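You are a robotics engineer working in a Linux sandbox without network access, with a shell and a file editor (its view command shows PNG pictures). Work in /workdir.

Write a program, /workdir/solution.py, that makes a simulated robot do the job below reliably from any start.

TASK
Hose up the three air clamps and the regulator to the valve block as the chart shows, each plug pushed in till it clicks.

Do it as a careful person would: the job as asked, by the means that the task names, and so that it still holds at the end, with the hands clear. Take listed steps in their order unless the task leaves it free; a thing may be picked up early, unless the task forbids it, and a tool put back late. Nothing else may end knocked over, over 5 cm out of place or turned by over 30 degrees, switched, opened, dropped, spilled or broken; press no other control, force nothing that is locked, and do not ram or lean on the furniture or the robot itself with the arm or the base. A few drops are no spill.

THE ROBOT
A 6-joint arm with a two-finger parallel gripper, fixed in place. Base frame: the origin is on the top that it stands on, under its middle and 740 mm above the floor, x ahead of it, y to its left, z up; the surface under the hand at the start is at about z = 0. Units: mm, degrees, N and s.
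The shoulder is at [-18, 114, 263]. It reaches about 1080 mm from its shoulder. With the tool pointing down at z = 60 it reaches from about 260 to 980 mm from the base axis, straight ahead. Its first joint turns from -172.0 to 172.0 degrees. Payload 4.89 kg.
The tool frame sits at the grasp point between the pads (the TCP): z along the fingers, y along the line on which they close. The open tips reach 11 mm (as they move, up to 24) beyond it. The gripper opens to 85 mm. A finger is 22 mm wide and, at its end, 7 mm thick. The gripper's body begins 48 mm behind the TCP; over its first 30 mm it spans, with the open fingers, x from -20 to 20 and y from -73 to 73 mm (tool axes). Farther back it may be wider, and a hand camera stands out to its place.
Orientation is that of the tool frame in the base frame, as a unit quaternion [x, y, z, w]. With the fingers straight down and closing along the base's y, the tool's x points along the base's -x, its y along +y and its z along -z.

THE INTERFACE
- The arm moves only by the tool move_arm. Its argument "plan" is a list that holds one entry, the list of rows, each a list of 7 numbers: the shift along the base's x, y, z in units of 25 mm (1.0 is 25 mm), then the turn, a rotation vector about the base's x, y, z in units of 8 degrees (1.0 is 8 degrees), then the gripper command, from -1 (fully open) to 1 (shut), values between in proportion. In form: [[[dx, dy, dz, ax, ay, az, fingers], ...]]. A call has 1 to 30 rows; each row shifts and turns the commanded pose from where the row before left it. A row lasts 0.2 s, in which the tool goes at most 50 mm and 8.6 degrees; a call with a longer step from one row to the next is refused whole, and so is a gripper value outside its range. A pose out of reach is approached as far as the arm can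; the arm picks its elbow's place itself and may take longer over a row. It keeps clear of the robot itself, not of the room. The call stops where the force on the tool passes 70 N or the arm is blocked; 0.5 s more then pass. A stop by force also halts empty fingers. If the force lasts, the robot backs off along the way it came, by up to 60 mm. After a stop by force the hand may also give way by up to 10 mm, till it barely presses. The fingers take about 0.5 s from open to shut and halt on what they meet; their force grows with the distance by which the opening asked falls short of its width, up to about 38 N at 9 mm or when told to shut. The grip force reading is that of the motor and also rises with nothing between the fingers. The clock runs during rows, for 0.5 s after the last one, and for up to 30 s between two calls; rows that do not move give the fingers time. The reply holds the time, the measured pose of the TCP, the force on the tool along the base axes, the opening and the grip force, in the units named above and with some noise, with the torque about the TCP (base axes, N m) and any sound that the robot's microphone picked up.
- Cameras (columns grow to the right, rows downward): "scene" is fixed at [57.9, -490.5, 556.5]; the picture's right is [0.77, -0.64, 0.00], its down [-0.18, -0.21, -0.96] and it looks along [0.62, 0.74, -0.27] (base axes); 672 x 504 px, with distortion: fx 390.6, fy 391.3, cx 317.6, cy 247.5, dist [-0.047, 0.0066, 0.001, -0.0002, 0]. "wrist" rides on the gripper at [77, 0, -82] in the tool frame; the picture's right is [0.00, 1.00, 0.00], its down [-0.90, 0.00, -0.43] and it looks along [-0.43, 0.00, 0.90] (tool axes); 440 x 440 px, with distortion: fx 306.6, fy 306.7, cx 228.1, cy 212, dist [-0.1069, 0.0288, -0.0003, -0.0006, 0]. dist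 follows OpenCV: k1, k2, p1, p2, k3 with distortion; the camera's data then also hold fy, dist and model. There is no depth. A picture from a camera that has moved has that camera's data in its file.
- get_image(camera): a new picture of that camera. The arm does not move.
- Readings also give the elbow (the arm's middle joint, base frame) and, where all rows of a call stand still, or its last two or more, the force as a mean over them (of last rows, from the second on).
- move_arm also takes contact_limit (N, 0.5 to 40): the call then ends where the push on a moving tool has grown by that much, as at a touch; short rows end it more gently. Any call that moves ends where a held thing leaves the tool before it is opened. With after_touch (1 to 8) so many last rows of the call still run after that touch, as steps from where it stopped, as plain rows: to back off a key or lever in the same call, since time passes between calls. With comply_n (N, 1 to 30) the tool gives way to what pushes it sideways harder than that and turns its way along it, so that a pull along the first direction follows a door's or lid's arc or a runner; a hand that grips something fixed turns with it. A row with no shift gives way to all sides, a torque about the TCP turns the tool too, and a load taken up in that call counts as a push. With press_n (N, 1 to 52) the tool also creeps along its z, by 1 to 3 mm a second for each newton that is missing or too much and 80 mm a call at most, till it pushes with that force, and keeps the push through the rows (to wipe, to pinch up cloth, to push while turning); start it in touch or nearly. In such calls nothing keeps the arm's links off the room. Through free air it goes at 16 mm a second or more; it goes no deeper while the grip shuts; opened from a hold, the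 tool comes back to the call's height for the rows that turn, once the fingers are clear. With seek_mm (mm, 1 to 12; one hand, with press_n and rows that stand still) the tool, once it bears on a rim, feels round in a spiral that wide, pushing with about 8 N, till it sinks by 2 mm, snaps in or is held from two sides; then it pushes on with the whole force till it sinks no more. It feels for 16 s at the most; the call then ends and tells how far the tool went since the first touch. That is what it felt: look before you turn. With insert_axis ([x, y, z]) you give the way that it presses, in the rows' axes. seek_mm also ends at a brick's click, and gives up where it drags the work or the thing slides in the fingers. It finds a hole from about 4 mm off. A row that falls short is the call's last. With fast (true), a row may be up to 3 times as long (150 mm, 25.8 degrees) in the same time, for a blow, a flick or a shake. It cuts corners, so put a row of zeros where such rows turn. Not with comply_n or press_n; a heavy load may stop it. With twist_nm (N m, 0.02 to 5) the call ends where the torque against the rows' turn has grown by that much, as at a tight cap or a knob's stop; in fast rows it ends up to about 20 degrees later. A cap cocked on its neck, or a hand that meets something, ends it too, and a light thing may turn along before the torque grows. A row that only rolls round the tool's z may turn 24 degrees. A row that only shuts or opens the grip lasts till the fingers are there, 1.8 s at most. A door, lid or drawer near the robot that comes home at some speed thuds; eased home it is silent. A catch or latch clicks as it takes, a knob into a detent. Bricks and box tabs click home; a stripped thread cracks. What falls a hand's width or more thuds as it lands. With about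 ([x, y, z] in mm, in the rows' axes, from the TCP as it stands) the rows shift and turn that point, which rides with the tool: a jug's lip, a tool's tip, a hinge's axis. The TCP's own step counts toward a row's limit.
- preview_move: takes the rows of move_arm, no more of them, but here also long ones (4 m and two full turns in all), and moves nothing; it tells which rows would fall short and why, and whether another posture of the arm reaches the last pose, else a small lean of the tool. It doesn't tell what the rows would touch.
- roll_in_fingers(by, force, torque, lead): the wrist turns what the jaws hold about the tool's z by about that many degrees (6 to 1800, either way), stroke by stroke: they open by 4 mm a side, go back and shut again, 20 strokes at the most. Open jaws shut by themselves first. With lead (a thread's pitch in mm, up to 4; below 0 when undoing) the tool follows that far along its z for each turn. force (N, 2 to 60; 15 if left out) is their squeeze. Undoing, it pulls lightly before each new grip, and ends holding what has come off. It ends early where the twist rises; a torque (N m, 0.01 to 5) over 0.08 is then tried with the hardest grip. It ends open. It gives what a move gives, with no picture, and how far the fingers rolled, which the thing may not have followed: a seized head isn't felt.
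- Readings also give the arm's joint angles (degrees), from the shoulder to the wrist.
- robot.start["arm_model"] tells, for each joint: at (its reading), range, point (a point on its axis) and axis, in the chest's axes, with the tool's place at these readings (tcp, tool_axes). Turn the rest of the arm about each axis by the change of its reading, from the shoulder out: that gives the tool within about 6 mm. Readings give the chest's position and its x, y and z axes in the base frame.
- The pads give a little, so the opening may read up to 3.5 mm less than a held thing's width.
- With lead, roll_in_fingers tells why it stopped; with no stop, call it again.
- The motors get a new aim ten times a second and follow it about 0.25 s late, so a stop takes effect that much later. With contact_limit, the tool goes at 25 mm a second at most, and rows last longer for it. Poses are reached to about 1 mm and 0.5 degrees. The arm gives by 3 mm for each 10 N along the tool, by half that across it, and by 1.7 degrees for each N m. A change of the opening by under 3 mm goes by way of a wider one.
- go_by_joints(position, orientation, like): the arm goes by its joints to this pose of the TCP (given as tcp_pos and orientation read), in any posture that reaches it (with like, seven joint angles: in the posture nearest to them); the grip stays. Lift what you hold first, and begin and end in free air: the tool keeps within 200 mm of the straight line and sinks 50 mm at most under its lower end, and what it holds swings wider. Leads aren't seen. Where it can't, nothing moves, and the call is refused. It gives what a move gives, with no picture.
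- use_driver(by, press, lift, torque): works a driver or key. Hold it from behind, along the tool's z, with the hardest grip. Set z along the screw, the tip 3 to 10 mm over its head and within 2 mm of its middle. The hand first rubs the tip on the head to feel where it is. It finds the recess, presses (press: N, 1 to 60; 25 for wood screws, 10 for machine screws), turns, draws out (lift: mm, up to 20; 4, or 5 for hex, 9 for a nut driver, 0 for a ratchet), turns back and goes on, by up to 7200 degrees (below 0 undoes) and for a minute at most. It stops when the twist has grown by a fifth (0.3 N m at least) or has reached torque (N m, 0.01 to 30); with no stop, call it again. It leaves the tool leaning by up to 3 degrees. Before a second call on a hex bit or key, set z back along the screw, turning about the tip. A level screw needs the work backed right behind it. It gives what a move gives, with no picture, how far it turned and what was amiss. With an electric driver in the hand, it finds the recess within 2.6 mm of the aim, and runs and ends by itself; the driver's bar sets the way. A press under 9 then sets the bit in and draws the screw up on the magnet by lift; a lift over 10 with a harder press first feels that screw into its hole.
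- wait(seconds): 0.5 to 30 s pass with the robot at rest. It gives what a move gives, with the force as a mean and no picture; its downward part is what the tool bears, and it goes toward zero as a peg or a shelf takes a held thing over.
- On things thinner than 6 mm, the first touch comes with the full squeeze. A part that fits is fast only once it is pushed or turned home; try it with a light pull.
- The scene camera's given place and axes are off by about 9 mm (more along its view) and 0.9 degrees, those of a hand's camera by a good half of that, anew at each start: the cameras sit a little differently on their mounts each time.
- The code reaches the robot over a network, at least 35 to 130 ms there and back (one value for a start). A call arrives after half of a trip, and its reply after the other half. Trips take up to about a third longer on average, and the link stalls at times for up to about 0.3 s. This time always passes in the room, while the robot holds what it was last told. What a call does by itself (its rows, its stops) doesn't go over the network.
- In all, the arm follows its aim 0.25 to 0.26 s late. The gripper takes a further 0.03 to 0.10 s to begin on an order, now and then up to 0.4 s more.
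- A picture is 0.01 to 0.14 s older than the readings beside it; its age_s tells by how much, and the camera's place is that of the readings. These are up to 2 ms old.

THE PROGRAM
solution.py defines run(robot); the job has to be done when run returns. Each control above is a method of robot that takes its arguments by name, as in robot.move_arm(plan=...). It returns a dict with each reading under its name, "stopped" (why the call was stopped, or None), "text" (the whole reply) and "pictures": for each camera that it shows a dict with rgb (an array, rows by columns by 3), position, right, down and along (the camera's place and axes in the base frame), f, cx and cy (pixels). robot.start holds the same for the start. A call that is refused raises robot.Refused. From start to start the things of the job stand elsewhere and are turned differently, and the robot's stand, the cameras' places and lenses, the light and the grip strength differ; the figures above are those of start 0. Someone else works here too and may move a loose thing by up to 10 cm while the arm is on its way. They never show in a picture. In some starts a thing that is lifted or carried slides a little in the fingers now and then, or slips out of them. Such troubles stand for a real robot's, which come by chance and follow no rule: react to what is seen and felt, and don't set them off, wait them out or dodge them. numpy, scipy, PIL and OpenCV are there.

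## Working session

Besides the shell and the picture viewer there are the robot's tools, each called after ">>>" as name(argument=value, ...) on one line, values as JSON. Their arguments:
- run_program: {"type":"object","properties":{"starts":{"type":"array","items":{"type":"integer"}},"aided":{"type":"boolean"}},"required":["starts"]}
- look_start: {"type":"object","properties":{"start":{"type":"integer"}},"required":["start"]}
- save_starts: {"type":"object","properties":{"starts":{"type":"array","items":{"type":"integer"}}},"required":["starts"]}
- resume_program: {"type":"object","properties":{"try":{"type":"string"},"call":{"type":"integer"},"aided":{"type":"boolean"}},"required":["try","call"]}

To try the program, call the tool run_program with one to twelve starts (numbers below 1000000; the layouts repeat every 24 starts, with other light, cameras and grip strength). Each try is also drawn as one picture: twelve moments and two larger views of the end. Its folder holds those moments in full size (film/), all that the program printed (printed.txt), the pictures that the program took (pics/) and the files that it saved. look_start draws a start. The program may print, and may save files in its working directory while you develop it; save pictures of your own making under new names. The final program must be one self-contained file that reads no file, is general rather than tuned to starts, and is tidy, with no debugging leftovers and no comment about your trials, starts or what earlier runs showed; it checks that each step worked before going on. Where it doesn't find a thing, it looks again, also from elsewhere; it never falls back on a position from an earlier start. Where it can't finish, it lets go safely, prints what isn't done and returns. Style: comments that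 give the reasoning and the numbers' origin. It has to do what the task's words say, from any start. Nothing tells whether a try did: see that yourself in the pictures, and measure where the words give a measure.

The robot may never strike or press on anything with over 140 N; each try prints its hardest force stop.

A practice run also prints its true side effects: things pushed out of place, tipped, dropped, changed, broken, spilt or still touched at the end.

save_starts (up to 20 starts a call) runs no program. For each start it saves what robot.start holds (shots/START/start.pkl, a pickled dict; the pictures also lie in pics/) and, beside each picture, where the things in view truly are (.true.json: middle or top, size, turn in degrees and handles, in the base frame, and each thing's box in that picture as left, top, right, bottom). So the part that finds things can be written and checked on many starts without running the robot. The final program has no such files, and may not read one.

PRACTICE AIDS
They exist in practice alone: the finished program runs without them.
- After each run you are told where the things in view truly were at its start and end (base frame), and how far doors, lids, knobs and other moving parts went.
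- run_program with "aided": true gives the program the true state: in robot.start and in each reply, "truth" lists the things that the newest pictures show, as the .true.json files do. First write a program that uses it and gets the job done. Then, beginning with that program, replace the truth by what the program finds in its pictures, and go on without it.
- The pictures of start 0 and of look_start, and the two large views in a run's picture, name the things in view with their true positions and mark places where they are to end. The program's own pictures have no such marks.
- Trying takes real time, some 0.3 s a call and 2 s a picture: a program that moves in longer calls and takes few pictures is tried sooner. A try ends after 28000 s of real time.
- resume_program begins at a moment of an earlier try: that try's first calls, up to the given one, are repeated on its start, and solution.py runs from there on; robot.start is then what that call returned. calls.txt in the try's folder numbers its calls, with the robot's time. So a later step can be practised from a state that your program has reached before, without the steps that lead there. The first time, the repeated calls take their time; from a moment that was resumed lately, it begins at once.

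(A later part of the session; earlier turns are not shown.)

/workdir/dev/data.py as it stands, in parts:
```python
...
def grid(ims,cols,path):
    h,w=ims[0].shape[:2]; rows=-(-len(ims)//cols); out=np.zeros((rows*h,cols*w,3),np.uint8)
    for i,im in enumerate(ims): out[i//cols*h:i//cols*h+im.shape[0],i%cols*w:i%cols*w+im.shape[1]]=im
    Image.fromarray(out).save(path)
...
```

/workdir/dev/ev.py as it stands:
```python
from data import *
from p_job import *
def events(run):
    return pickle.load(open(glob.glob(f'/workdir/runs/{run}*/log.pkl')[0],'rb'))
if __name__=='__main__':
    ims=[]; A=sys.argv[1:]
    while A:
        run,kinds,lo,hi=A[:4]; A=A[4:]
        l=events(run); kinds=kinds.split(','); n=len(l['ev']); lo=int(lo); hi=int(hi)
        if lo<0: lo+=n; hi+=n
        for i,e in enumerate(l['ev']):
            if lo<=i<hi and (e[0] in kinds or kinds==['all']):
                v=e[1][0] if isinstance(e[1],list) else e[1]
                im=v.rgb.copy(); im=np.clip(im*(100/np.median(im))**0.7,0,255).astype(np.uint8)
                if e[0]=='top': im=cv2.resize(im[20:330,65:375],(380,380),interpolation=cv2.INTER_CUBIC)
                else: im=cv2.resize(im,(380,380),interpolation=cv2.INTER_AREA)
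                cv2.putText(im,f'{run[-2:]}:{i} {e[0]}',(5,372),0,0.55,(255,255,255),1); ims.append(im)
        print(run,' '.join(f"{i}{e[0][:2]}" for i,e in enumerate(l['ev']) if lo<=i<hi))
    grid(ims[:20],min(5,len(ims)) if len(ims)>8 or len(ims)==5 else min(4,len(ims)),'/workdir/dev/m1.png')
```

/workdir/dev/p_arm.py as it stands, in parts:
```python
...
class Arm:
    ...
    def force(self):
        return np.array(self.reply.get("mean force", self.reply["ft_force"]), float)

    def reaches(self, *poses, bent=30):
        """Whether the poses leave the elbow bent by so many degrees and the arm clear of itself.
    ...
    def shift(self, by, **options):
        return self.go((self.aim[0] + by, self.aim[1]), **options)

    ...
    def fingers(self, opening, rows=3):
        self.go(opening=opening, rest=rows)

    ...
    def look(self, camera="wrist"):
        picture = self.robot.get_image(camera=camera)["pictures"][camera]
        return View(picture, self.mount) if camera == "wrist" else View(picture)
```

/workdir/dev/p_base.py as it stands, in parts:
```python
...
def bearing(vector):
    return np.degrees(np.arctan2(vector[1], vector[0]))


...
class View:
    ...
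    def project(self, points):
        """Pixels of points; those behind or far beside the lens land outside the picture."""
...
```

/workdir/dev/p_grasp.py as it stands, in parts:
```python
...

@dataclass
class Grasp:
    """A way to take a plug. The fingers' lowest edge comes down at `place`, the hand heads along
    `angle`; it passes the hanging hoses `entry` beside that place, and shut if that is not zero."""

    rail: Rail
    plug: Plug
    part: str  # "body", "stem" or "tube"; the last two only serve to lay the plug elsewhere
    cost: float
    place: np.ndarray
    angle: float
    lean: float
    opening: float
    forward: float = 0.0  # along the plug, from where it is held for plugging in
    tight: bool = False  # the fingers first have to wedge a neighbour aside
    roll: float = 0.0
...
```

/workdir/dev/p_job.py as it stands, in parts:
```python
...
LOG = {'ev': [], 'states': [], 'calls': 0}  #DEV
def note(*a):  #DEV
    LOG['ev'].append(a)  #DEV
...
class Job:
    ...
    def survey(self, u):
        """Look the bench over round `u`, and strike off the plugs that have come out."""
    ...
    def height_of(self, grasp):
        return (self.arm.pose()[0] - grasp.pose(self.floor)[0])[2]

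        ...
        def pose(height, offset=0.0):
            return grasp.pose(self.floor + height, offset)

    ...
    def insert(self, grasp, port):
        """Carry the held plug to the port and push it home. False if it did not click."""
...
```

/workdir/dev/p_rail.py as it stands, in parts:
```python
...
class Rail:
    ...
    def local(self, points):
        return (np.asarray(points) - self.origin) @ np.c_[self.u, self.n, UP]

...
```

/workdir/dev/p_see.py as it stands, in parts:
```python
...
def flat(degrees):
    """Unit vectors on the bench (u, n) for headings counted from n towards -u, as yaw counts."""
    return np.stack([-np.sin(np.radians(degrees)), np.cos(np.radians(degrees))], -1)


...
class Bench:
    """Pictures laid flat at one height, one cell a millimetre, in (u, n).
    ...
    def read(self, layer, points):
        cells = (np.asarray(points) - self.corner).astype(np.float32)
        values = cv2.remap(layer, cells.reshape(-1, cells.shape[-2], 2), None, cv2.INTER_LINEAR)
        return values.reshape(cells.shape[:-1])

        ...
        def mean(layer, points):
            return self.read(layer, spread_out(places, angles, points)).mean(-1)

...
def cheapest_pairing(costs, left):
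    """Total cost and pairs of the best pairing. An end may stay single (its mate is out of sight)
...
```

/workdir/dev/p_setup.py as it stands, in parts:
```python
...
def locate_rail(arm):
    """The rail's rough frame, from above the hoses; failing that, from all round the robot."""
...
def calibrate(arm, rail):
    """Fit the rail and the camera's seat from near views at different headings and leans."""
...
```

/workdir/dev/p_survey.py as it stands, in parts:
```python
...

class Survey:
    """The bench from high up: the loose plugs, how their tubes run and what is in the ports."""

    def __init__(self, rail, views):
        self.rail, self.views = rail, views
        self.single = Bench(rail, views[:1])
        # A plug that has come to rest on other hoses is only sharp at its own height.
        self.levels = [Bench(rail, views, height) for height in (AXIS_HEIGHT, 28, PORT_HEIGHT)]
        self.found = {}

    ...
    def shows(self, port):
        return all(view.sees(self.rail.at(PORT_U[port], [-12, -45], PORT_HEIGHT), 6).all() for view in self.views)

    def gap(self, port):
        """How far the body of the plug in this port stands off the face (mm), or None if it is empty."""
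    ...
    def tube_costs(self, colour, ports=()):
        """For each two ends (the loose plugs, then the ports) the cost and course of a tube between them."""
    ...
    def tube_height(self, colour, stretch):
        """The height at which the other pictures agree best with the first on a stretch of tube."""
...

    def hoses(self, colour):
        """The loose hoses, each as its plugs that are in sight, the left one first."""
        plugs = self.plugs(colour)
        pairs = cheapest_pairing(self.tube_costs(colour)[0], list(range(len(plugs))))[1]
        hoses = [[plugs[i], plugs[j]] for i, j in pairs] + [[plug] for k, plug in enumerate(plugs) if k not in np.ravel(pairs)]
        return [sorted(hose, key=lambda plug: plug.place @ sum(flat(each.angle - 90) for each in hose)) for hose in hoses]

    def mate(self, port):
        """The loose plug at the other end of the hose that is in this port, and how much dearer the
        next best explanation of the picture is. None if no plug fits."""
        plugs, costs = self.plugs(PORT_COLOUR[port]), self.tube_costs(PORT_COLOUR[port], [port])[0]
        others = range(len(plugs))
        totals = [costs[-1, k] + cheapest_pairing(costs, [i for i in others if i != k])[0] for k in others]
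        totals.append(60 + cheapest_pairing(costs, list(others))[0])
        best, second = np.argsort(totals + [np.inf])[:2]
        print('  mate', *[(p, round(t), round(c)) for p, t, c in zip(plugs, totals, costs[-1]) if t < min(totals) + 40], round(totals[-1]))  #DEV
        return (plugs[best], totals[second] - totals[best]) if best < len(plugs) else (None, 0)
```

```bash
cd /workdir/runs && python3 - <<'E'
import re,glob,numpy as np
X=[]
for f in sorted(glob.glob('019*/out.txt')):
    t=open(f).read(); row=[]
    for name in ('2B','2A','P','3A','3B'):
        m=re.search(r'hoses[^\n]*\n((?:[^\n#]*\n)*?)  '+name+r' r[^\n]*True\n(?:STOP[^\n]*\n)*#[^\n]*\n  mate ([^\n]*)',t)
        if m:
            c=re.findall(r'\((\w\([^|]*)\|[^)]*\), (\d+), \d+\)',m.group(2)); c.sort(key=lambda x:int(x[1]))
            row.append(name+':'+(c[0][0]+')' if c else 'none'))
    print(f[9:11],*row)
    for m in re.finditer(r'seen \[ *(\S+) +(\S+?) *\] (-?\d+) .*\[ *(\S+) +(\S+) +(\S+?) *\] True\n',t): X.append([float(v) for v in m.groups()])
X=np.array(X); A=np.c_[X[:,0],X[:,2],np.ones(len(X))]; c=np.linalg.lstsq(A,X[:,3],rcond=None)[0]; print(c,X[:,3].std(),(X[:,3]-A@c).std(), X[:,5].mean(), X[:,5].std())
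E
```

```text
48 2B:y(180,-30,-7) 3A:b(343,-86,-50) 3B:y(401,-140,-68)
50 2B:y(-35,-144,70) 2A:b(-158,-106,60) P:r(-127,-78,54) 3A:b(322,-79,-46) 3B:y(390,-91,-50)
51 2B:y(9,-66,56) 2A:b(-64,-40,40) 3A:b(318,-164,-96) 3B:y(415,-178,-79)
53 2B:y(9,-86,47) 2A:b(-63,-102,57) P:r(-157,-80,47) 3A:b(334,-81,-47) 3B:y(396,-102,-55)
54 2B:y(-6,-96,52) 2A:b(-64,-104,54) P:r(-172,-96,54) 3A:b(354,-106,-56) 3B:y(391,-106,-56)
57 2B:y(-15,-83,47) 2A:b(-54,-90,51) P:r(-164,-82,49) 3A:b(352,-125,-64) 3B:y(379,-80,-49)
59 2B:y(-20,-98,53) 2A:b(91,-30,16) 3A:b(346,-65,-39) 3B:y(409,-66,-51)
63 2B:y(-8,-81,46) 2A:b(-104,-40,39) 3A:b(352,-118,-59) 3B:y(398,-118,-56)
64 2B:y(20,-95,61) 2A:b(-55,-131,64) P:r(-183,-110,59) 3A:b(344,-158,-74) 3B:y(378,-108,-56)
65
66 2B:y(22,-93,58) 2A:b(-64,-116,61) P:r(-175,-104,56) 3A:b(332,-80,-46) 3B:y(400,-128,-64)
71 2B:y(6,-69,40) 2A:b(40,-29,30) 3A:b(343,-96,-54) 3B:y(397,-127,-64)
[-0.02887721  0.15530582 -0.02587084] 0.5651398411012978 0.49205133225472103 0.444 0.6389240956483015
```

```bash
cd /workdir/dev && python3 - <<'E'
s=open('p_survey.py').read()
a=s.index("    def hoses(self, colour):"); b=s.index("    def mate(self, port):")
s=s[:a]+'''    def hose(self, plugs, course):
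        """The hose of two plugs, with the sides that they have when it lies as a plain U."""
        ahead = sum(plug.place for plug in plugs) / 2 - course[len(course) // 2]
        if bearing(plugs[0].place - plugs[1].place) % 360 < bearing(ahead) % 360 < 180 or np.cross(ahead, plugs[0].place - plugs[1].place) < 0:
            pass
        return None

'''*0+'''    def hose(self, plugs, course):
        """The hose with these plugs, which are given the sides that they have in a plain U."""
        legs = [course[:len(course) // 2], course[:len(course) // 2 - 1:-1]]
        right = flat(bearing(plugs[0].place + plugs[1].place - 2 * legs[0][-1]) - 180)
        if (plugs[1].place - plugs[0].place) @ right < 0:
            plugs, legs = plugs[::-1], legs[::-1]
        # Legs that only meet near the bend belong to a U that stands on edge there, which does no harm.
        gaps = np.linalg.norm(legs[0][:30, None] - legs[1][:30], axis=2)
        if gaps.min() > 6:
            return Hose(plugs, course)
        meet = np.unravel_index(gaps.argmin(), gaps.shape)
        before, after = ([leg[max(k + lo, 0):max(k + hi, 1)] for leg, k in zip(legs, meet)] for lo, hi in [(-10, -3), (4, 11)])
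        if (after[1].mean(0) - after[0].mean(0)) @ right > 0:  # the traces have swapped legs at the crossing
            after.reverse()
        heights = [sum(self.tube_height(plugs[0].colour, stretch) for stretch in leg) for leg in zip(before, after)]
        print('  crossed', plugs, heights)  #DEV
        return Hose(plugs[::-1], course, plugs[np.argmax(heights)])

    def hoses(self, colour):
        """The loose hoses of this colour."""
        plugs, (costs, courses) = self.plugs(colour), self.tube_costs(colour)
        pairs = cheapest_pairing(costs, list(range(len(plugs))))[1]
        return ([self.hose([plugs[i], plugs[j]], courses[i, j]) for i, j in pairs]
                + [Hose([plug]) for k, plug in enumerate(plugs) if k not in np.ravel(pairs)])

'''+s[b:]
s=s.replace('''class Survey:
''','''@dataclass
class Hose:
    plugs: list  # those in sight, the left one of the plain U first
    course: np.ndarray = None
    upper: Plug = None  # where its legs cross, the plug of the one on top

    def place(self):
        return np.mean([plug.place for plug in self.plugs], 0)

    def __repr__(self):  #DEV
        return f"{self.plugs}{'' if not self.upper else 'X' + str(self.plugs.index(self.upper))}"  #DEV


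class Survey:
''',1)
open('p_survey.py','w').write(s)
E
cat > x_lift.py <<'E'
from p_job import *
def run(robot):
    job=Job.__new__(Job); job.arm=arm=Arm(robot); job.rail=rail=calibrate(arm,locate_rail(arm)); job.plugged=set(); job.floor=1.0; job.spoilt=[]
    LOG.update(rail=rail)
    done=0
    for u in (-110,110,330):
        sv=job.survey(u); tried=[]
        for rep in range(2):
            hs=[h for c in COLOURS for h in sv.hoses(c) if h.upper and abs(h.course.mean(0)[0]-u)<150]
            print(hs)
            if not hs: break
            def cover(h):
                own=sv.single.read(sv.single.tint[h.plugs[0].colour],h.course); return (own<0.4).sum()
            h=min(hs,key=cover); d=np.linalg.norm(h.course-h.place(),axis=1); k=ndimage.gaussian_filter1d(d,1.5).argmax(); apex=h.course[k]
            axis=bearing(h.place()-apex)-90
            for side in (90,-90):
                g=Grasp(rail,h.plugs[0],'tube',0,apex-11*flat(axis+side)+2*flat(axis),axis+side,0,26)
                if arm.reaches(g.pose(0),g.pose(150),bent=15): break
            else: print('no reach'); break
            print('apex',apex.round(),round(axis),side,cover(h))
            arm.go(g.pose(100),opening=26,rest=2); note('hover',[arm.look()])
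            arm.go(g.pose(20),step=10); arm.go(g.pose(2),step=2,contact_limit=5)
            arm.fingers(0,4); print('w',arm.reply['opening'],job.height_of(g))
            if arm.reply['opening']>3:
                for z in (70,120,170):
                    arm.go(g.pose(z),step=10,rest=2); note('hand',arm.look('scene')) ; print(z,arm.force().round(2),arm.reply['opening'])
                new=np.array([np.clip(apex[0],-230,420),-300]); 
                arm.go(g.pose(150,place=new-11*flat(side)+[0,40],angle=side),step=10,rest=3)
                arm.go(g.pose(3,place=new-11*flat(side),angle=side),step=5,contact_limit=5)
                arm.fingers(24); arm.shift(70*UP,step=15)
            else: arm.fingers(24); arm.shift(70*UP,step=15)
            sv=job.survey(u)
    print('done',arm.sounds)
E
echo x_lift > current.txt; python3 - <<'E'
import sys; sys.path.insert(0,'/workdir/dev')
from ev import *
l=events('019_start64'); sv=Survey(l['rail'],l['ev'][0][1]); print(sv.hoses('blue'),sv.hoses('yellow'))
E
```

```text
  crossed [b(318,-70,-8|0.95), b(340,-78,-29|0.92)] [np.float64(19.0), np.float64(34.0)]
  crossed [y(172,-159,63|0.98), y(201,-123,34|0.98)] [np.float64(19.0), np.float64(29.0)]
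  crossed [y(-18,-100,24|0.99), y(12,-96,-6|0.98)] [np.float64(14.0), np.float64(26.0)]
[[b(-52,-164,4|0.94), b(-9,-160,7|0.81)], [b(340,-78,-29|0.92), b(318,-70,-8|0.95)]X0, [b(101,-79,-24|0.97), b(130,-88,-18|0.98)], [b(317,-107,149|0.70)]] [[y(201,-123,34|0.98), y(172,-159,63|0.98)]X0, [y(12,-96,-6|0.98), y(-18,-100,24|0.99)]X0]
```

>>> run_program(starts=[72,74,83,84,88,89,90,94])

```text
start 72: the program ran to its end; ended at 234 s after 124 calls; force stops 0; side effects: none; picture: runs/020_start72/film.png
truly, at the start (base frame, mm): red air hose middle [436.0, 129.0, 4.0]; red hose plug middle [317.0, 179.0, 8.0], turned 56.0 degrees; red hose plug middle [343.0, 219.0, 8.0], turned 56.0 degrees; blue air hose middle [407.0, 268.0, 4.0]; blue hose plug middle [278.0, 277.0, 8.0], turned 75.0 degrees; blue hose plug middle [290.0, 323.0, 8.0], turned 75.0 degrees; yellow air hose middle [424.0, 596.0, 17.0]; yellow hose plug middle [381.0, 477.0, 10.0], turned -16.0 degrees; yellow hose plug middle [356.0, 493.0, 10.0], turned -39.0 degrees; blue air hose middle [401.0, 471.0, 4.0]; blue hose plug middle [285.0, 529.0, 8.0], turned 54.0 degrees; blue hose plug middle [312.0, 564.0, 8.0], turned 54.0 degrees; yellow air hose middle [403.0, 668.0, 4.0]; yellow hose plug middle [285.0, 620.0, 8.0], turned 101.0 degrees; yellow hose plug middle [272.0, 664.0, 8.0], turned 101.0 degrees; blue air hose middle [467.0, 678.0, 10.0]
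truly, at the end (base frame, mm): red air hose middle [436.0, 129.0, 4.0]; red hose plug middle [317.0, 179.0, 8.0], turned 56.0 degrees; red hose plug middle [343.0, 219.0, 8.0], turned 56.0 degrees; blue air hose middle [407.0, 268.0, 4.0]; blue hose plug middle [278.0, 277.0, 8.0], turned 75.0 degrees; blue hose plug middle [290.0, 323.0, 8.0], turned 75.0 degrees; yellow air hose middle [424.0, 694.0, 17.0]; yellow hose plug middle [331.0, 625.0, 9.0], turned -39.0 degrees; yellow hose plug middle [307.0, 639.0, 8.0], turned -74.0 degrees; blue air hose middle [424.0, 547.0, 4.0]; blue hose plug middle [294.0, 530.0, 8.0], turned 87.0 degrees; blue hose plug middle [302.0, 597.0, 8.0], turned 79.0 degrees; yellow air hose middle [383.0, 678.0, 4.0]; yellow hose plug middle [260.0, 645.0, 8.0], turned 99.0 degrees; yellow hose plug middle [257.0, 662.0, 8.0], turned 104.0 degrees; blue air hose middle [471.0, 699.0, 8.0]
done []

start 74: the program ran to its end; ended at 131 s after 79 calls; force stops 0; side effects: none; picture: runs/020_start74/film.png
truly, at the start (base frame, mm): red air hose middle [234.0, -376.0, 10.0]; red hose plug middle [266.0, -254.0, 8.0], turned 168.0 degrees; red hose plug middle [316.0, -282.0, 8.0], turned 136.0 degrees; blue air hose middle [306.0, -338.0, 4.0]; blue hose plug middle [324.0, -210.0, 8.0], turned -20.0 degrees; blue hose plug middle [370.0, -225.0, 8.0], turned -18.0 degrees; yellow air hose middle [492.0, -368.0, 4.0]; yellow hose plug middle [446.0, -247.0, 8.0], turned 10.0 degrees; yellow hose plug middle [493.0, -239.0, 8.0], turned 10.0 degrees; blue air hose middle [579.0, -324.0, 4.0]; blue hose plug middle [548.0, -200.0, 8.0], turned 4.0 degrees; blue hose plug middle [595.0, -196.0, 8.0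], turned 3.0 degrees; yellow air hose middle [654.0, -357.0, 4.0]; yellow hose plug middle [636.0, -228.0, 8.0], turned -3.0 degrees; yellow hose plug middle [684.0, -233.0, 8.0], turned -2.0 degrees; blue air hose middle [838.0, -344.0, 4.0]
truly, at the end (base frame, mm): red air hose middle [247.0, -340.0, 11.0]; red hose plug middle [300.0, -226.0, 9.0], turned 165.0 degrees; red hose plug middle [322.0, -245.0, 8.0], turned 130.0 degrees; blue air hose middle [298.0, -302.0, 4.0]; blue hose plug middle [343.0, -179.0, 8.0], turned -30.0 degrees; blue hose plug middle [384.0, -209.0, 8.0], turned -30.0 degrees; yellow air hose middle [492.0, -368.0, 4.0]; yellow hose plug middle [446.0, -247.0, 8.0], turned 10.0 degrees; yellow hose plug middle [493.0, -239.0, 8.0], turned 10.0 degrees; blue air hose middle [579.0, -324.0, 4.0]; blue hose plug middle [548.0, -200.0, 8.0], turned 4.0 degrees; blue hose plug middle [595.0, -196.0, 8.0], turned 3.0 degrees; yellow air hose middle [654.0, -357.0, 4.0]; yellow hose plug middle [636.0, -228.0, 8.0], turned -3.0 degrees; yellow hose plug middle [684.0, -233.0, 8.0], turned -2.0 degrees; blue air hose middle [838.0, -344.0, 4.0]
done []

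start 83: the program ran to its end; ended at 178 s after 107 calls; force stops 0; side effects: none; picture: runs/020_start83/film.png
truly, at the start (base frame, mm): red air hose middle [281.0, -301.0, 9.0]; red hose plug middle [169.0, -236.0, 8.0], turned 50.0 degrees; red hose plug middle [192.0, -211.0, 8.0], turned 54.0 degrees; blue air hose middle [307.0, -291.0, 6.0]; blue hose plug middle [264.0, -175.0, 9.0], turned -153.0 degrees; blue hose plug middle [292.0, -165.0, 8.0], turned -178.0 degrees; yellow air hose middle [442.0, -292.0, 4.0]; yellow hose plug middle [411.0, -167.0, 8.0], turned 4.0 degrees; yellow hose plug middle [458.0, -164.0, 8.0], turned 3.0 degrees; blue air hose middle [529.0, -277.0, 4.0]; blue hose plug middle [546.0, -148.0, 8.0], turned -18.0 degrees; blue hose plug middle [590.0, -164.0, 8.0], turned -18.0 degrees; yellow air hose middle [646.0, -268.0, 4.0]; yellow hose plug middle [645.0, -139.0, 8.0], turned -10.0 degrees; yellow hose plug middle [692.0, -147.0, 8.0], turned -10.0 degrees; blue air hose middle [826.0, -269.0, 14.0]
truly, at the end (base frame, mm): red air hose middle [282.0, -302.0, 9.0]; red hose plug middle [168.0, -239.0, 8.0], turned 53.0 degrees; red hose plug middle [196.0, -211.0, 8.0], turned 53.0 degrees; blue air hose middle [312.0, -304.0, 6.0]; blue hose plug middle [269.0, -189.0, 10.0], turned -151.0 degrees; blue hose plug middle [293.0, -179.0, 8.0], turned -179.0 degrees; yellow air hose middle [442.0, -292.0, 4.0]; yellow hose plug middle [411.0, -167.0, 8.0], turned 4.0 degrees; yellow hose plug middle [458.0, -164.0, 8.0], turned 3.0 degrees; blue air hose middle [529.0, -277.0, 4.0]; blue hose plug middle [546.0, -148.0, 8.0], turned -18.0 degrees; blue hose plug middle [590.0,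 -164.0, 8.0], turned -18.0 degrees; yellow air hose middle [646.0, -263.0, 4.0]; yellow hose plug middle [645.0, -138.0, 8.0], turned -11.0 degrees; yellow hose plug middle [667.0, -136.0, 8.0], turned 0.0 degrees; blue air hose middle [749.0, -245.0, 9.0]
done []

start 84: the program ran to its end; ended at 176 s after 102 calls; force stops 0; side effects: none; picture: runs/020_start84/film.png
truly, at the start (base frame, mm): red air hose middle [370.0, 103.0, 4.0]; red hose plug middle [243.0, 131.0, 8.0], turned 67.0 degrees; red hose plug middle [262.0, 174.0, 8.0], turned 67.0 degrees; blue air hose middle [382.0, 285.0, 6.0]; blue hose plug middle [264.0, 241.0, 9.0], turned -64.0 degrees; blue hose plug middle [259.0, 280.0, 8.0], turned -94.0 degrees; yellow air hose middle [366.0, 350.0, 6.0]; yellow hose plug middle [239.0, 342.0, 8.0], turned 83.0 degrees; yellow hose plug middle [240.0, 384.0, 8.0], turned 84.0 degrees; blue air hose middle [337.0, 444.0, 4.0]; blue hose plug middle [216.0, 489.0, 8.0], turned 59.0 degrees; blue hose plug middle [241.0, 529.0, 8.0], turned 59.0 degrees; yellow air hose middle [360.0, 690.0, 13.0]; yellow hose plug middle [277.0, 596.0, 9.0], turned -35.0 degrees; yellow hose plug middle [253.0, 624.0, 9.0], turned -62.0 degrees; blue air hose middle [351.0, 629.0, 8.0]
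truly, at the end (base frame, mm): red air hose middle [369.0, 103.0, 4.0]; red hose plug middle [243.0, 131.0, 8.0], turned 67.0 degrees; red hose plug middle [260.0, 171.0, 8.0], turned 69.0 degrees; blue air hose middle [374.0, 289.0, 8.0]; blue hose plug middle [241.0, 341.0, 8.0], turned -93.0 degrees; blue hose plug middle [265.0, 194.0, 8.0], turned -65.0 degrees; yellow air hose middle [366.0, 359.0, 4.0]; yellow hose plug middle [241.0, 361.0, 8.0], turned 80.0 degrees; yellow hose plug middle [239.0, 384.0, 8.0], turned 87.0 degrees; blue air hose middle [337.0, 444.0, 4.0]; blue hose plug middle [216.0, 489.0, 8.0], turned 59.0 degrees; blue hose plug middle [241.0, 529.0, 8.0], turned 59.0 degrees; yellow air hose middle [372.0, 746.0, 14.0]; yellow hose plug middle [259.0, 720.0, 16.0], turned -60.0 degrees; yellow hose plug middle [244.0, 738.0, 8.0], turned -98.0 degrees; blue air hose middle [333.0, 709.0, 7.0]
done []

start 88: the program ran to its end; ended at 219 s after 125 calls; force stops 0; side effects: none; picture: runs/020_start88/film.png
truly, at the start (base frame, mm): red air hose middle [380.0, 216.0, 4.0]; red hose plug middle [266.0, 156.0, 8.0], turned 107.0 degrees; red hose plug middle [252.0, 201.0, 8.0], turned 107.0 degrees; blue air hose middle [443.0, 374.0, 4.0]; blue hose plug middle [318.0, 341.0, 8.0], turned 94.0 degrees; blue hose plug middle [315.0, 384.0, 8.0], turned 97.0 degrees; yellow air hose middle [376.0, 404.0, 7.0]; yellow hose plug middle [255.0, 374.0, 10.0], turned -68.0 degrees; yellow hose plug middle [251.0, 406.0, 8.0], turned -96.0 degrees; blue air hose middle [357.0, 466.0, 6.0]; blue hose plug middle [234.0, 495.0, 8.0], turned 66.0 degrees; blue hose plug middle [243.0, 524.0, 8.0], turned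 72.0 degrees; yellow air hose middle [381.0, 666.0, 8.0]; yellow hose plug middle [315.0, 561.0, 9.0], turned -27.0 degrees; yellow hose plug middle [278.0, 592.0, 8.0], turned -56.0 degrees; blue air hose middle [348.0, 682.0, 12.0]
truly, at the end (base frame, mm): red air hose middle [380.0, 216.0, 4.0]; red hose plug middle [266.0, 156.0, 8.0], turned 107.0 degrees; red hose plug middle [252.0, 201.0, 8.0], turned 107.0 degrees; blue air hose middle [478.0, 363.0, 3.0]; blue hose plug middle [350.0, 347.0, 8.0], turned 88.0 degrees; blue hose plug middle [353.0, 389.0, 8.0], turned 89.0 degrees; yellow air hose middle [371.0, 416.0, 9.0]; yellow hose plug middle [248.0, 480.0, 8.0], turned -100.0 degrees; yellow hose plug middle [243.0, 364.0, 8.0], turned -85.0 degrees; blue air hose middle [349.0, 473.0, 4.0]; blue hose plug middle [227.0, 507.0, 8.0], turned 66.0 degrees; blue hose plug middle [235.0, 528.0, 8.0], turned 74.0 degrees; yellow air hose middle [322.0, 677.0, 7.0]; yellow hose plug middle [304.0, 552.0, 8.0], turned 161.0 degrees; yellow hose plug middle [274.0, 558.0, 9.0], turned 165.0 degrees; blue air hose middle [371.0, 640.0, 12.0]
done []

start 89: the program ran to its end; ended at 118 s after 70 calls; force stops 0; side effects: none; picture: runs/020_start89/film.png
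truly, at the start (base frame, mm): red air hose middle [215.0, -255.0, 4.0]; red hose plug middle [186.0, -129.0, 8.0], turned 2.0 degrees; red hose plug middle [233.0, -128.0, 8.0], turned 2.0 degrees; blue air hose middle [366.0, -330.0, 4.0]; blue hose plug middle [325.0, -208.0, 8.0], turned 8.0 degrees; blue hose plug middle [372.0, -202.0, 8.0], turned 8.0 degrees; yellow air hose middle [449.0, -282.0, 4.0]; yellow hose plug middle [441.0, -153.0, 8.0], turned -7.0 degrees; yellow hose plug middle [487.0, -158.0, 8.0], turned -7.0 degrees; blue air hose middle [576.0, -244.0, 4.0]; blue hose plug middle [554.0, -117.0, 8.0], turned 0.0 degrees; blue hose plug middle [601.0, -117.0, 8.0], turned 0.0 degrees; yellow air hose middle [752.0, -259.0, 19.0]; yellow hose plug middle [667.0, -166.0, 9.0], turned -122.0 degrees; yellow hose plug middle [690.0, -151.0, 8.0], turned -150.0 degrees; blue air hose middle [814.0, -297.0, 19.0]
truly, at the end (base frame, mm): red air hose middle [215.0, -255.0, 4.0]; red hose plug middle [186.0, -129.0, 8.0], turned 2.0 degrees; red hose plug middle [233.0, -128.0, 8.0], turned 2.0 degrees; blue air hose middle [366.0, -330.0, 4.0]; blue hose plug middle [325.0, -208.0, 8.0], turned 8.0 degrees; blue hose plug middle [372.0, -202.0, 8.0], turned 8.0 degrees; yellow air hose middle [449.0, -282.0, 4.0]; yellow hose plug middle [441.0, -153.0, 8.0], turned -7.0 degrees; yellow hose plug middle [487.0, -158.0, 8.0], turned -7.0 degrees; blue air hose middle [576.0, -244.0, 4.0]; blue hose plug middle [554.0, -117.0, 8.0], turned 0.0 degrees; blue hose plug middle [601.0, -117.0, 8.0], turned 0.0 degrees; yellow air hose middle [776.0, -274.0, 12.0]; yellow hose plug middle [717.0, -172.0, 9.0], turned -136.0 degrees; yellow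 hose plug middle [731.0, -154.0, 8.0], turned -167.0 degrees; blue air hose middle [823.0, -276.0, 18.0]
done []

start 90: the program ran to its end; ended at 169 s after 102 calls; force stops 0; side effects: none; picture: runs/020_start90/film.png
truly, at the start (base frame, mm): red air hose middle [180.0, -304.0, 4.0]; red hose plug middle [192.0, -176.0, 8.0], turned -16.0 degrees; red hose plug middle [237.0, -189.0, 8.0], turned -16.0 degrees; blue air hose middle [320.0, -332.0, 4.0]; blue hose plug middle [328.0, -203.0, 8.0], turned -14.0 degrees; blue hose plug middle [374.0, -215.0, 8.0], turned -14.0 degrees; yellow air hose middle [441.0, -312.0, 6.0]; yellow hose plug middle [461.0, -188.0, 9.0], turned 175.0 degrees; yellow hose plug middle [497.0, -200.0, 8.0], turned 150.0 degrees; blue air hose middle [588.0, -246.0, 4.0]; blue hose plug middle [576.0, -120.0, 8.0], turned -3.0 degrees; blue hose plug middle [595.0, -119.0, 8.0], turned 6.0 degrees; yellow air hose middle [656.0, -262.0, 4.0]; yellow hose plug middle [654.0, -133.0, 8.0], turned -10.0 degrees; yellow hose plug middle [701.0, -141.0, 8.0], turned -10.0 degrees; blue air hose middle [817.0, -268.0, 4.0]
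truly, at the end (base frame, mm): red air hose middle [180.0, -304.0, 4.0]; red hose plug middle [192.0, -176.0, 8.0], turned -16.0 degrees; red hose plug middle [237.0, -189.0, 8.0], turned -16.0 degrees; blue air hose middle [307.0, -337.0, 4.0]; blue hose plug middle [328.0, -205.0, 8.0], turned -17.0 degrees; blue hose plug middle [377.0, -232.0, 8.0], turned -20.0 degrees; yellow air hose middle [399.0, -274.0, 10.0]; yellow hose plug middle [365.0, -154.0, 8.0], turned -153.0 degrees; yellow hose plug middle [390.0, -153.0, 9.0], turned 171.0 degrees; blue air hose middle [588.0, -246.0, 4.0]; blue hose plug middle [576.0, -120.0, 8.0], turned -3.0 degrees; blue hose plug middle [595.0, -119.0, 8.0], turned 6.0 degrees; yellow air hose middle [656.0, -262.0, 4.0]; yellow hose plug middle [654.0, -133.0, 8.0], turned -10.0 degrees; yellow hose plug middle [701.0, -141.0, 8.0], turned -10.0 degrees; blue air hose middle [817.0, -268.0, 4.0]
done []

start 94: the program ran to its end; ended at 48 s after 33 calls; force stops 0; side effects: none; picture: runs/020_start94/film.png
truly, at the start (base frame, mm): red air hose middle [176.0, -308.0, 4.0]; red hose plug middle [200.0, -181.0, 8.0], turned -21.0 degrees; red hose plug middle [244.0, -199.0, 8.0], turned -21.0 degrees; blue air hose middle [328.0, -309.0, 4.0]; blue hose plug middle [311.0, -181.0, 8.0], turned -3.0 degrees; blue hose plug middle [358.0, -184.0, 8.0], turned -3.0 degrees; yellow air hose middle [466.0, -280.0, 4.0]; yellow hose plug middle [410.0, -164.0, 8.0], turned 15.0 degrees; yellow hose plug middle [456.0, -152.0, 8.0], turned 15.0 degrees; blue air hose middle [563.0, -259.0, 6.0]; blue hose plug middle [540.0, -130.0, 8.0], turned 0.0 degrees; blue hose plug middle [598.0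, -135.0, 8.0], turned -5.0 degrees; yellow air hose middle [578.0, -291.0, 9.0]; yellow hose plug middle [643.0, -183.0, 9.0], turned -40.0 degrees; yellow hose plug middle [671.0, -202.0, 9.0], turned -38.0 degrees; blue air hose middle [833.0, -312.0, 9.0]
truly, at the end (base frame, mm): red air hose middle [176.0, -308.0, 4.0]; red hose plug middle [200.0, -181.0, 8.0], turned -21.0 degrees; red hose plug middle [244.0, -199.0, 8.0], turned -21.0 degrees; blue air hose middle [328.0, -309.0, 4.0]; blue hose plug middle [311.0, -181.0, 8.0], turned -3.0 degrees; blue hose plug middle [358.0, -184.0, 8.0], turned -3.0 degrees; yellow air hose middle [466.0, -280.0, 4.0]; yellow hose plug middle [410.0, -164.0, 8.0], turned 15.0 degrees; yellow hose plug middle [456.0, -152.0, 8.0], turned 15.0 degrees; blue air hose middle [563.0, -259.0, 6.0]; blue hose plug middle [540.0, -130.0, 8.0], turned 0.0 degrees; blue hose plug middle [598.0, -135.0, 8.0], turned -5.0 degrees; yellow air hose middle [578.0, -291.0, 9.0]; yellow hose plug middle [643.0, -183.0, 9.0], turned -40.0 degrees; yellow hose plug middle [671.0, -202.0, 9.0], turned -38.0 degrees; blue air hose middle [833.0, -312.0, 9.0]
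done []
```

```bash
cd /workdir/dev && for s in 90 84 88 74; do echo == $s; grep -v crossed ../runs/020_start$s/out.txt | cut -c1-200 | grep -E "apex|^w|^170|STOP"; done; python3 - <<'E'
from ev import *
ims=[]
for s,idx in ((90,None),(84,None),(88,None)):
    l=events(f'020_start{s}'); k=0
    print(s,[(i,e[0]) for i,e in enumerate(l['ev'])])
    ev=l['ev']
    for i,e in enumerate(ev):
        if e[0]=='hover' and i+4<len(ev) and ev[i+1][0]=='hand' and k<2:
            k+=1
            for j in (i-1,i+1,i+3,i+4):
                v=ev[j][1][0] if isinstance(ev[j][1],list) else ev[j][1]; im=v.rgb
                im=np.clip(im*(100/np.median(im))**0.7,0,255).astype(np.uint8)
                if ev[j][0]=='top': im=cv2.resize(im[20:330,65:375],(320,320),interpolation=cv2.INTER_CUBIC)
                else:
                    rail=l['rail']; c=v.project(rail.at(rail.local(ev[i][1][0].at)[0]*1.0,-220,80)); x,y=np.clip(c.astype(int),110,[562,394]); im=cv2.resize(im[y-110:y+110,x-110:x+110],(320,320),interpolation=cv2.INTER_CUBIC)
                cv2.putText(im,f'{s}:{j}',(5,312),0,0.55,(255,255,255),1); ims.append(im)
grid(ims[:24],4,'m1.png')
E
```

```text
== 90
apex [ -27. -340.] -17 90 0
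w 5.1 1.376574776776657
170 [ 0.13 -0.46  0.17] 5.1
apex [ -31. -304.] -2 90 0
w 5.4 2.676574776776654
170 [ 0.03  0.02 -0.05] 5.4
apex [ -26. -301.] 10 90 0
w 4.5 4.676574776776658
170 [-0.26  0.06 -0.02] 4.5
== 84
apex [ -91. -312.] 11 90 6
w 5.6 1.470515436088224
170 [-0.22 -0.09  0.14] 5.6
apex [ 358. -275.] 39 90 1
w 5.5 4.370515436088223
170 [ 0.37 -0.26  0.  ] 4.8
apex [ 365. -298.] 19 90 3
w 5.5 6.270515436088221
170 [ 0.21  0.27 -0.23] 4.7
== 88
apex [  19. -312.] 5 90 5
w 8.0 6.724425289169822
170 [ 0.16 -0.28  0.24] 5.1
apex [  24. -295.] 21 90 0
w 4.6 0.9244252891698217
170 [-0.57 -0.13 -0.23] 4.6
apex [ 256. -277.] -20 90 2
w 5.3 1.3244252891698238
170 [ 0.07  0.13 -0.41] 5.3
apex [ 268. -299.] 10 90 0
w 5.1 3.524425289169823
170 [ 0.01  0.1  -0.18] 5.1
== 74
apex [-254. -348.] -28 90 0
w 5.3 1.3088805309287679
170 [-0.2   0.06  0.05] 5.3
apex [-237. -314.] -29 90 0
w 5.6 2.4088805309287693
170 [-0.06  0.16 -0.08] 5.6
90 [(0, 'top'), (1, 'hover'), (2, 'hand'), (3, 'hand'), (4, 'hand'), (5, 'top'), (6, 'hover'), (7, 'hand'), (8, 'hand'), (9, 'hand'), (10, 'top'), (11, 'top'), (12, 'hover'), (13, 'hand'), (14, 'hand'), (15, 'hand'), (16, 'top'), (17, 'top')]
84 [(0, 'top'), (1, 'hover'), (2, 'hand'), (3, 'hand'), (4, 'hand'), (5, 'top'), (6, 'top'), (7, 'top'), (8, 'hover'), (9, 'hand'), (10, 'hand'), (11, 'hand'), (12, 'top'), (13, 'hover'), (14, 'hand'), (15, 'hand'), (16, 'hand'), (17, 'top')]
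88 [(0, 'top'), (1, 'hover'), (2, 'hand'), (3, 'hand'), (4, 'hand'), (5, 'top'), (6, 'hover'), (7, 'hand'), (8, 'hand'), (9, 'hand'), (10, 'top'), (11, 'top'), (12, 'top'), (13, 'hover'), (14, 'hand'), (15, 'hand'), (16, 'hand'), (17, 'top'), (18, 'hover'), (19, 'hand'), (20, 'hand'), (21, 'hand'), (22, 'top')]
```

View /workdir/dev/m1.png

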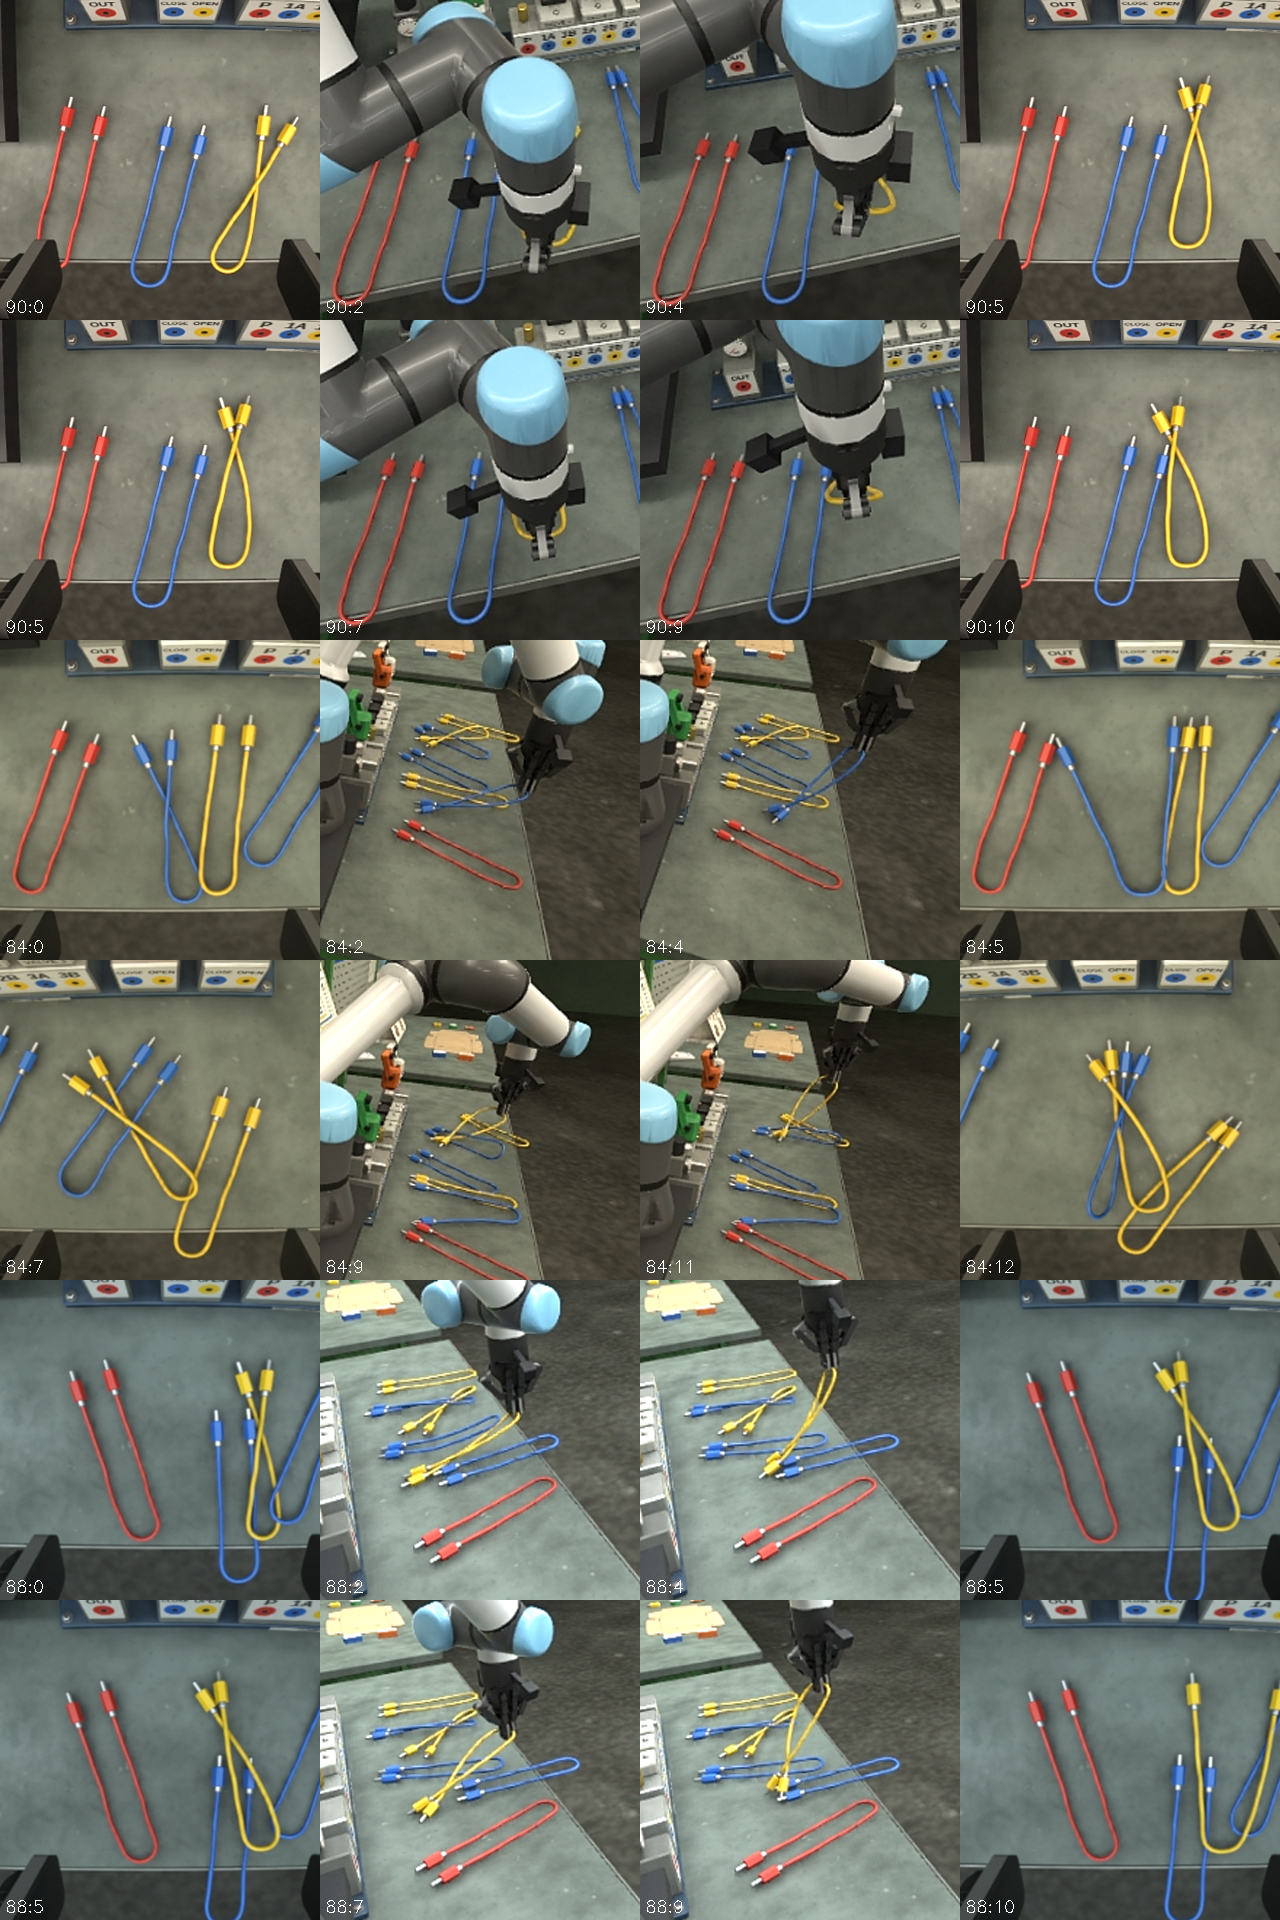

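```bash
cd /workdir/dev && cp p_job.py bak/p_job_019.py && cp p_grasp.py bak/p_grasp_019.py && python3 - <<'E'
from ev import *
# false positives / negatives of the port reading over all surveys of run 019
fp=[];fn=[];g=[]
for s in (48,50,51,59,63,65,71):
    l=events(f'019_start{s}')
    for i,e in enumerate(l['ev']):
        if e[0]!='top': continue
        sv=Survey.__new__(Survey); sv.rail=l['rail']; sv.views=e[1]; sv.levels=[Bench(l['rail'],e[1],PORT_HEIGHT)]
        for p in range(14):
            if sv.shows(p):
                x=sv.gap(p)
                if p in e[2]: g.append(x)
                elif x is not None: fp.append((s,i,p,x))
        for v in e[1]: v.__dict__.pop('tints',None)
print(fp, len(g), sum(x is None for x in g), np.percentile([x for x in g if x is not None],[0,1,50,99,100]))
E
```

```text
[] 645 0 [-2.5 -2.5 -1.5  0.   0. ]
```

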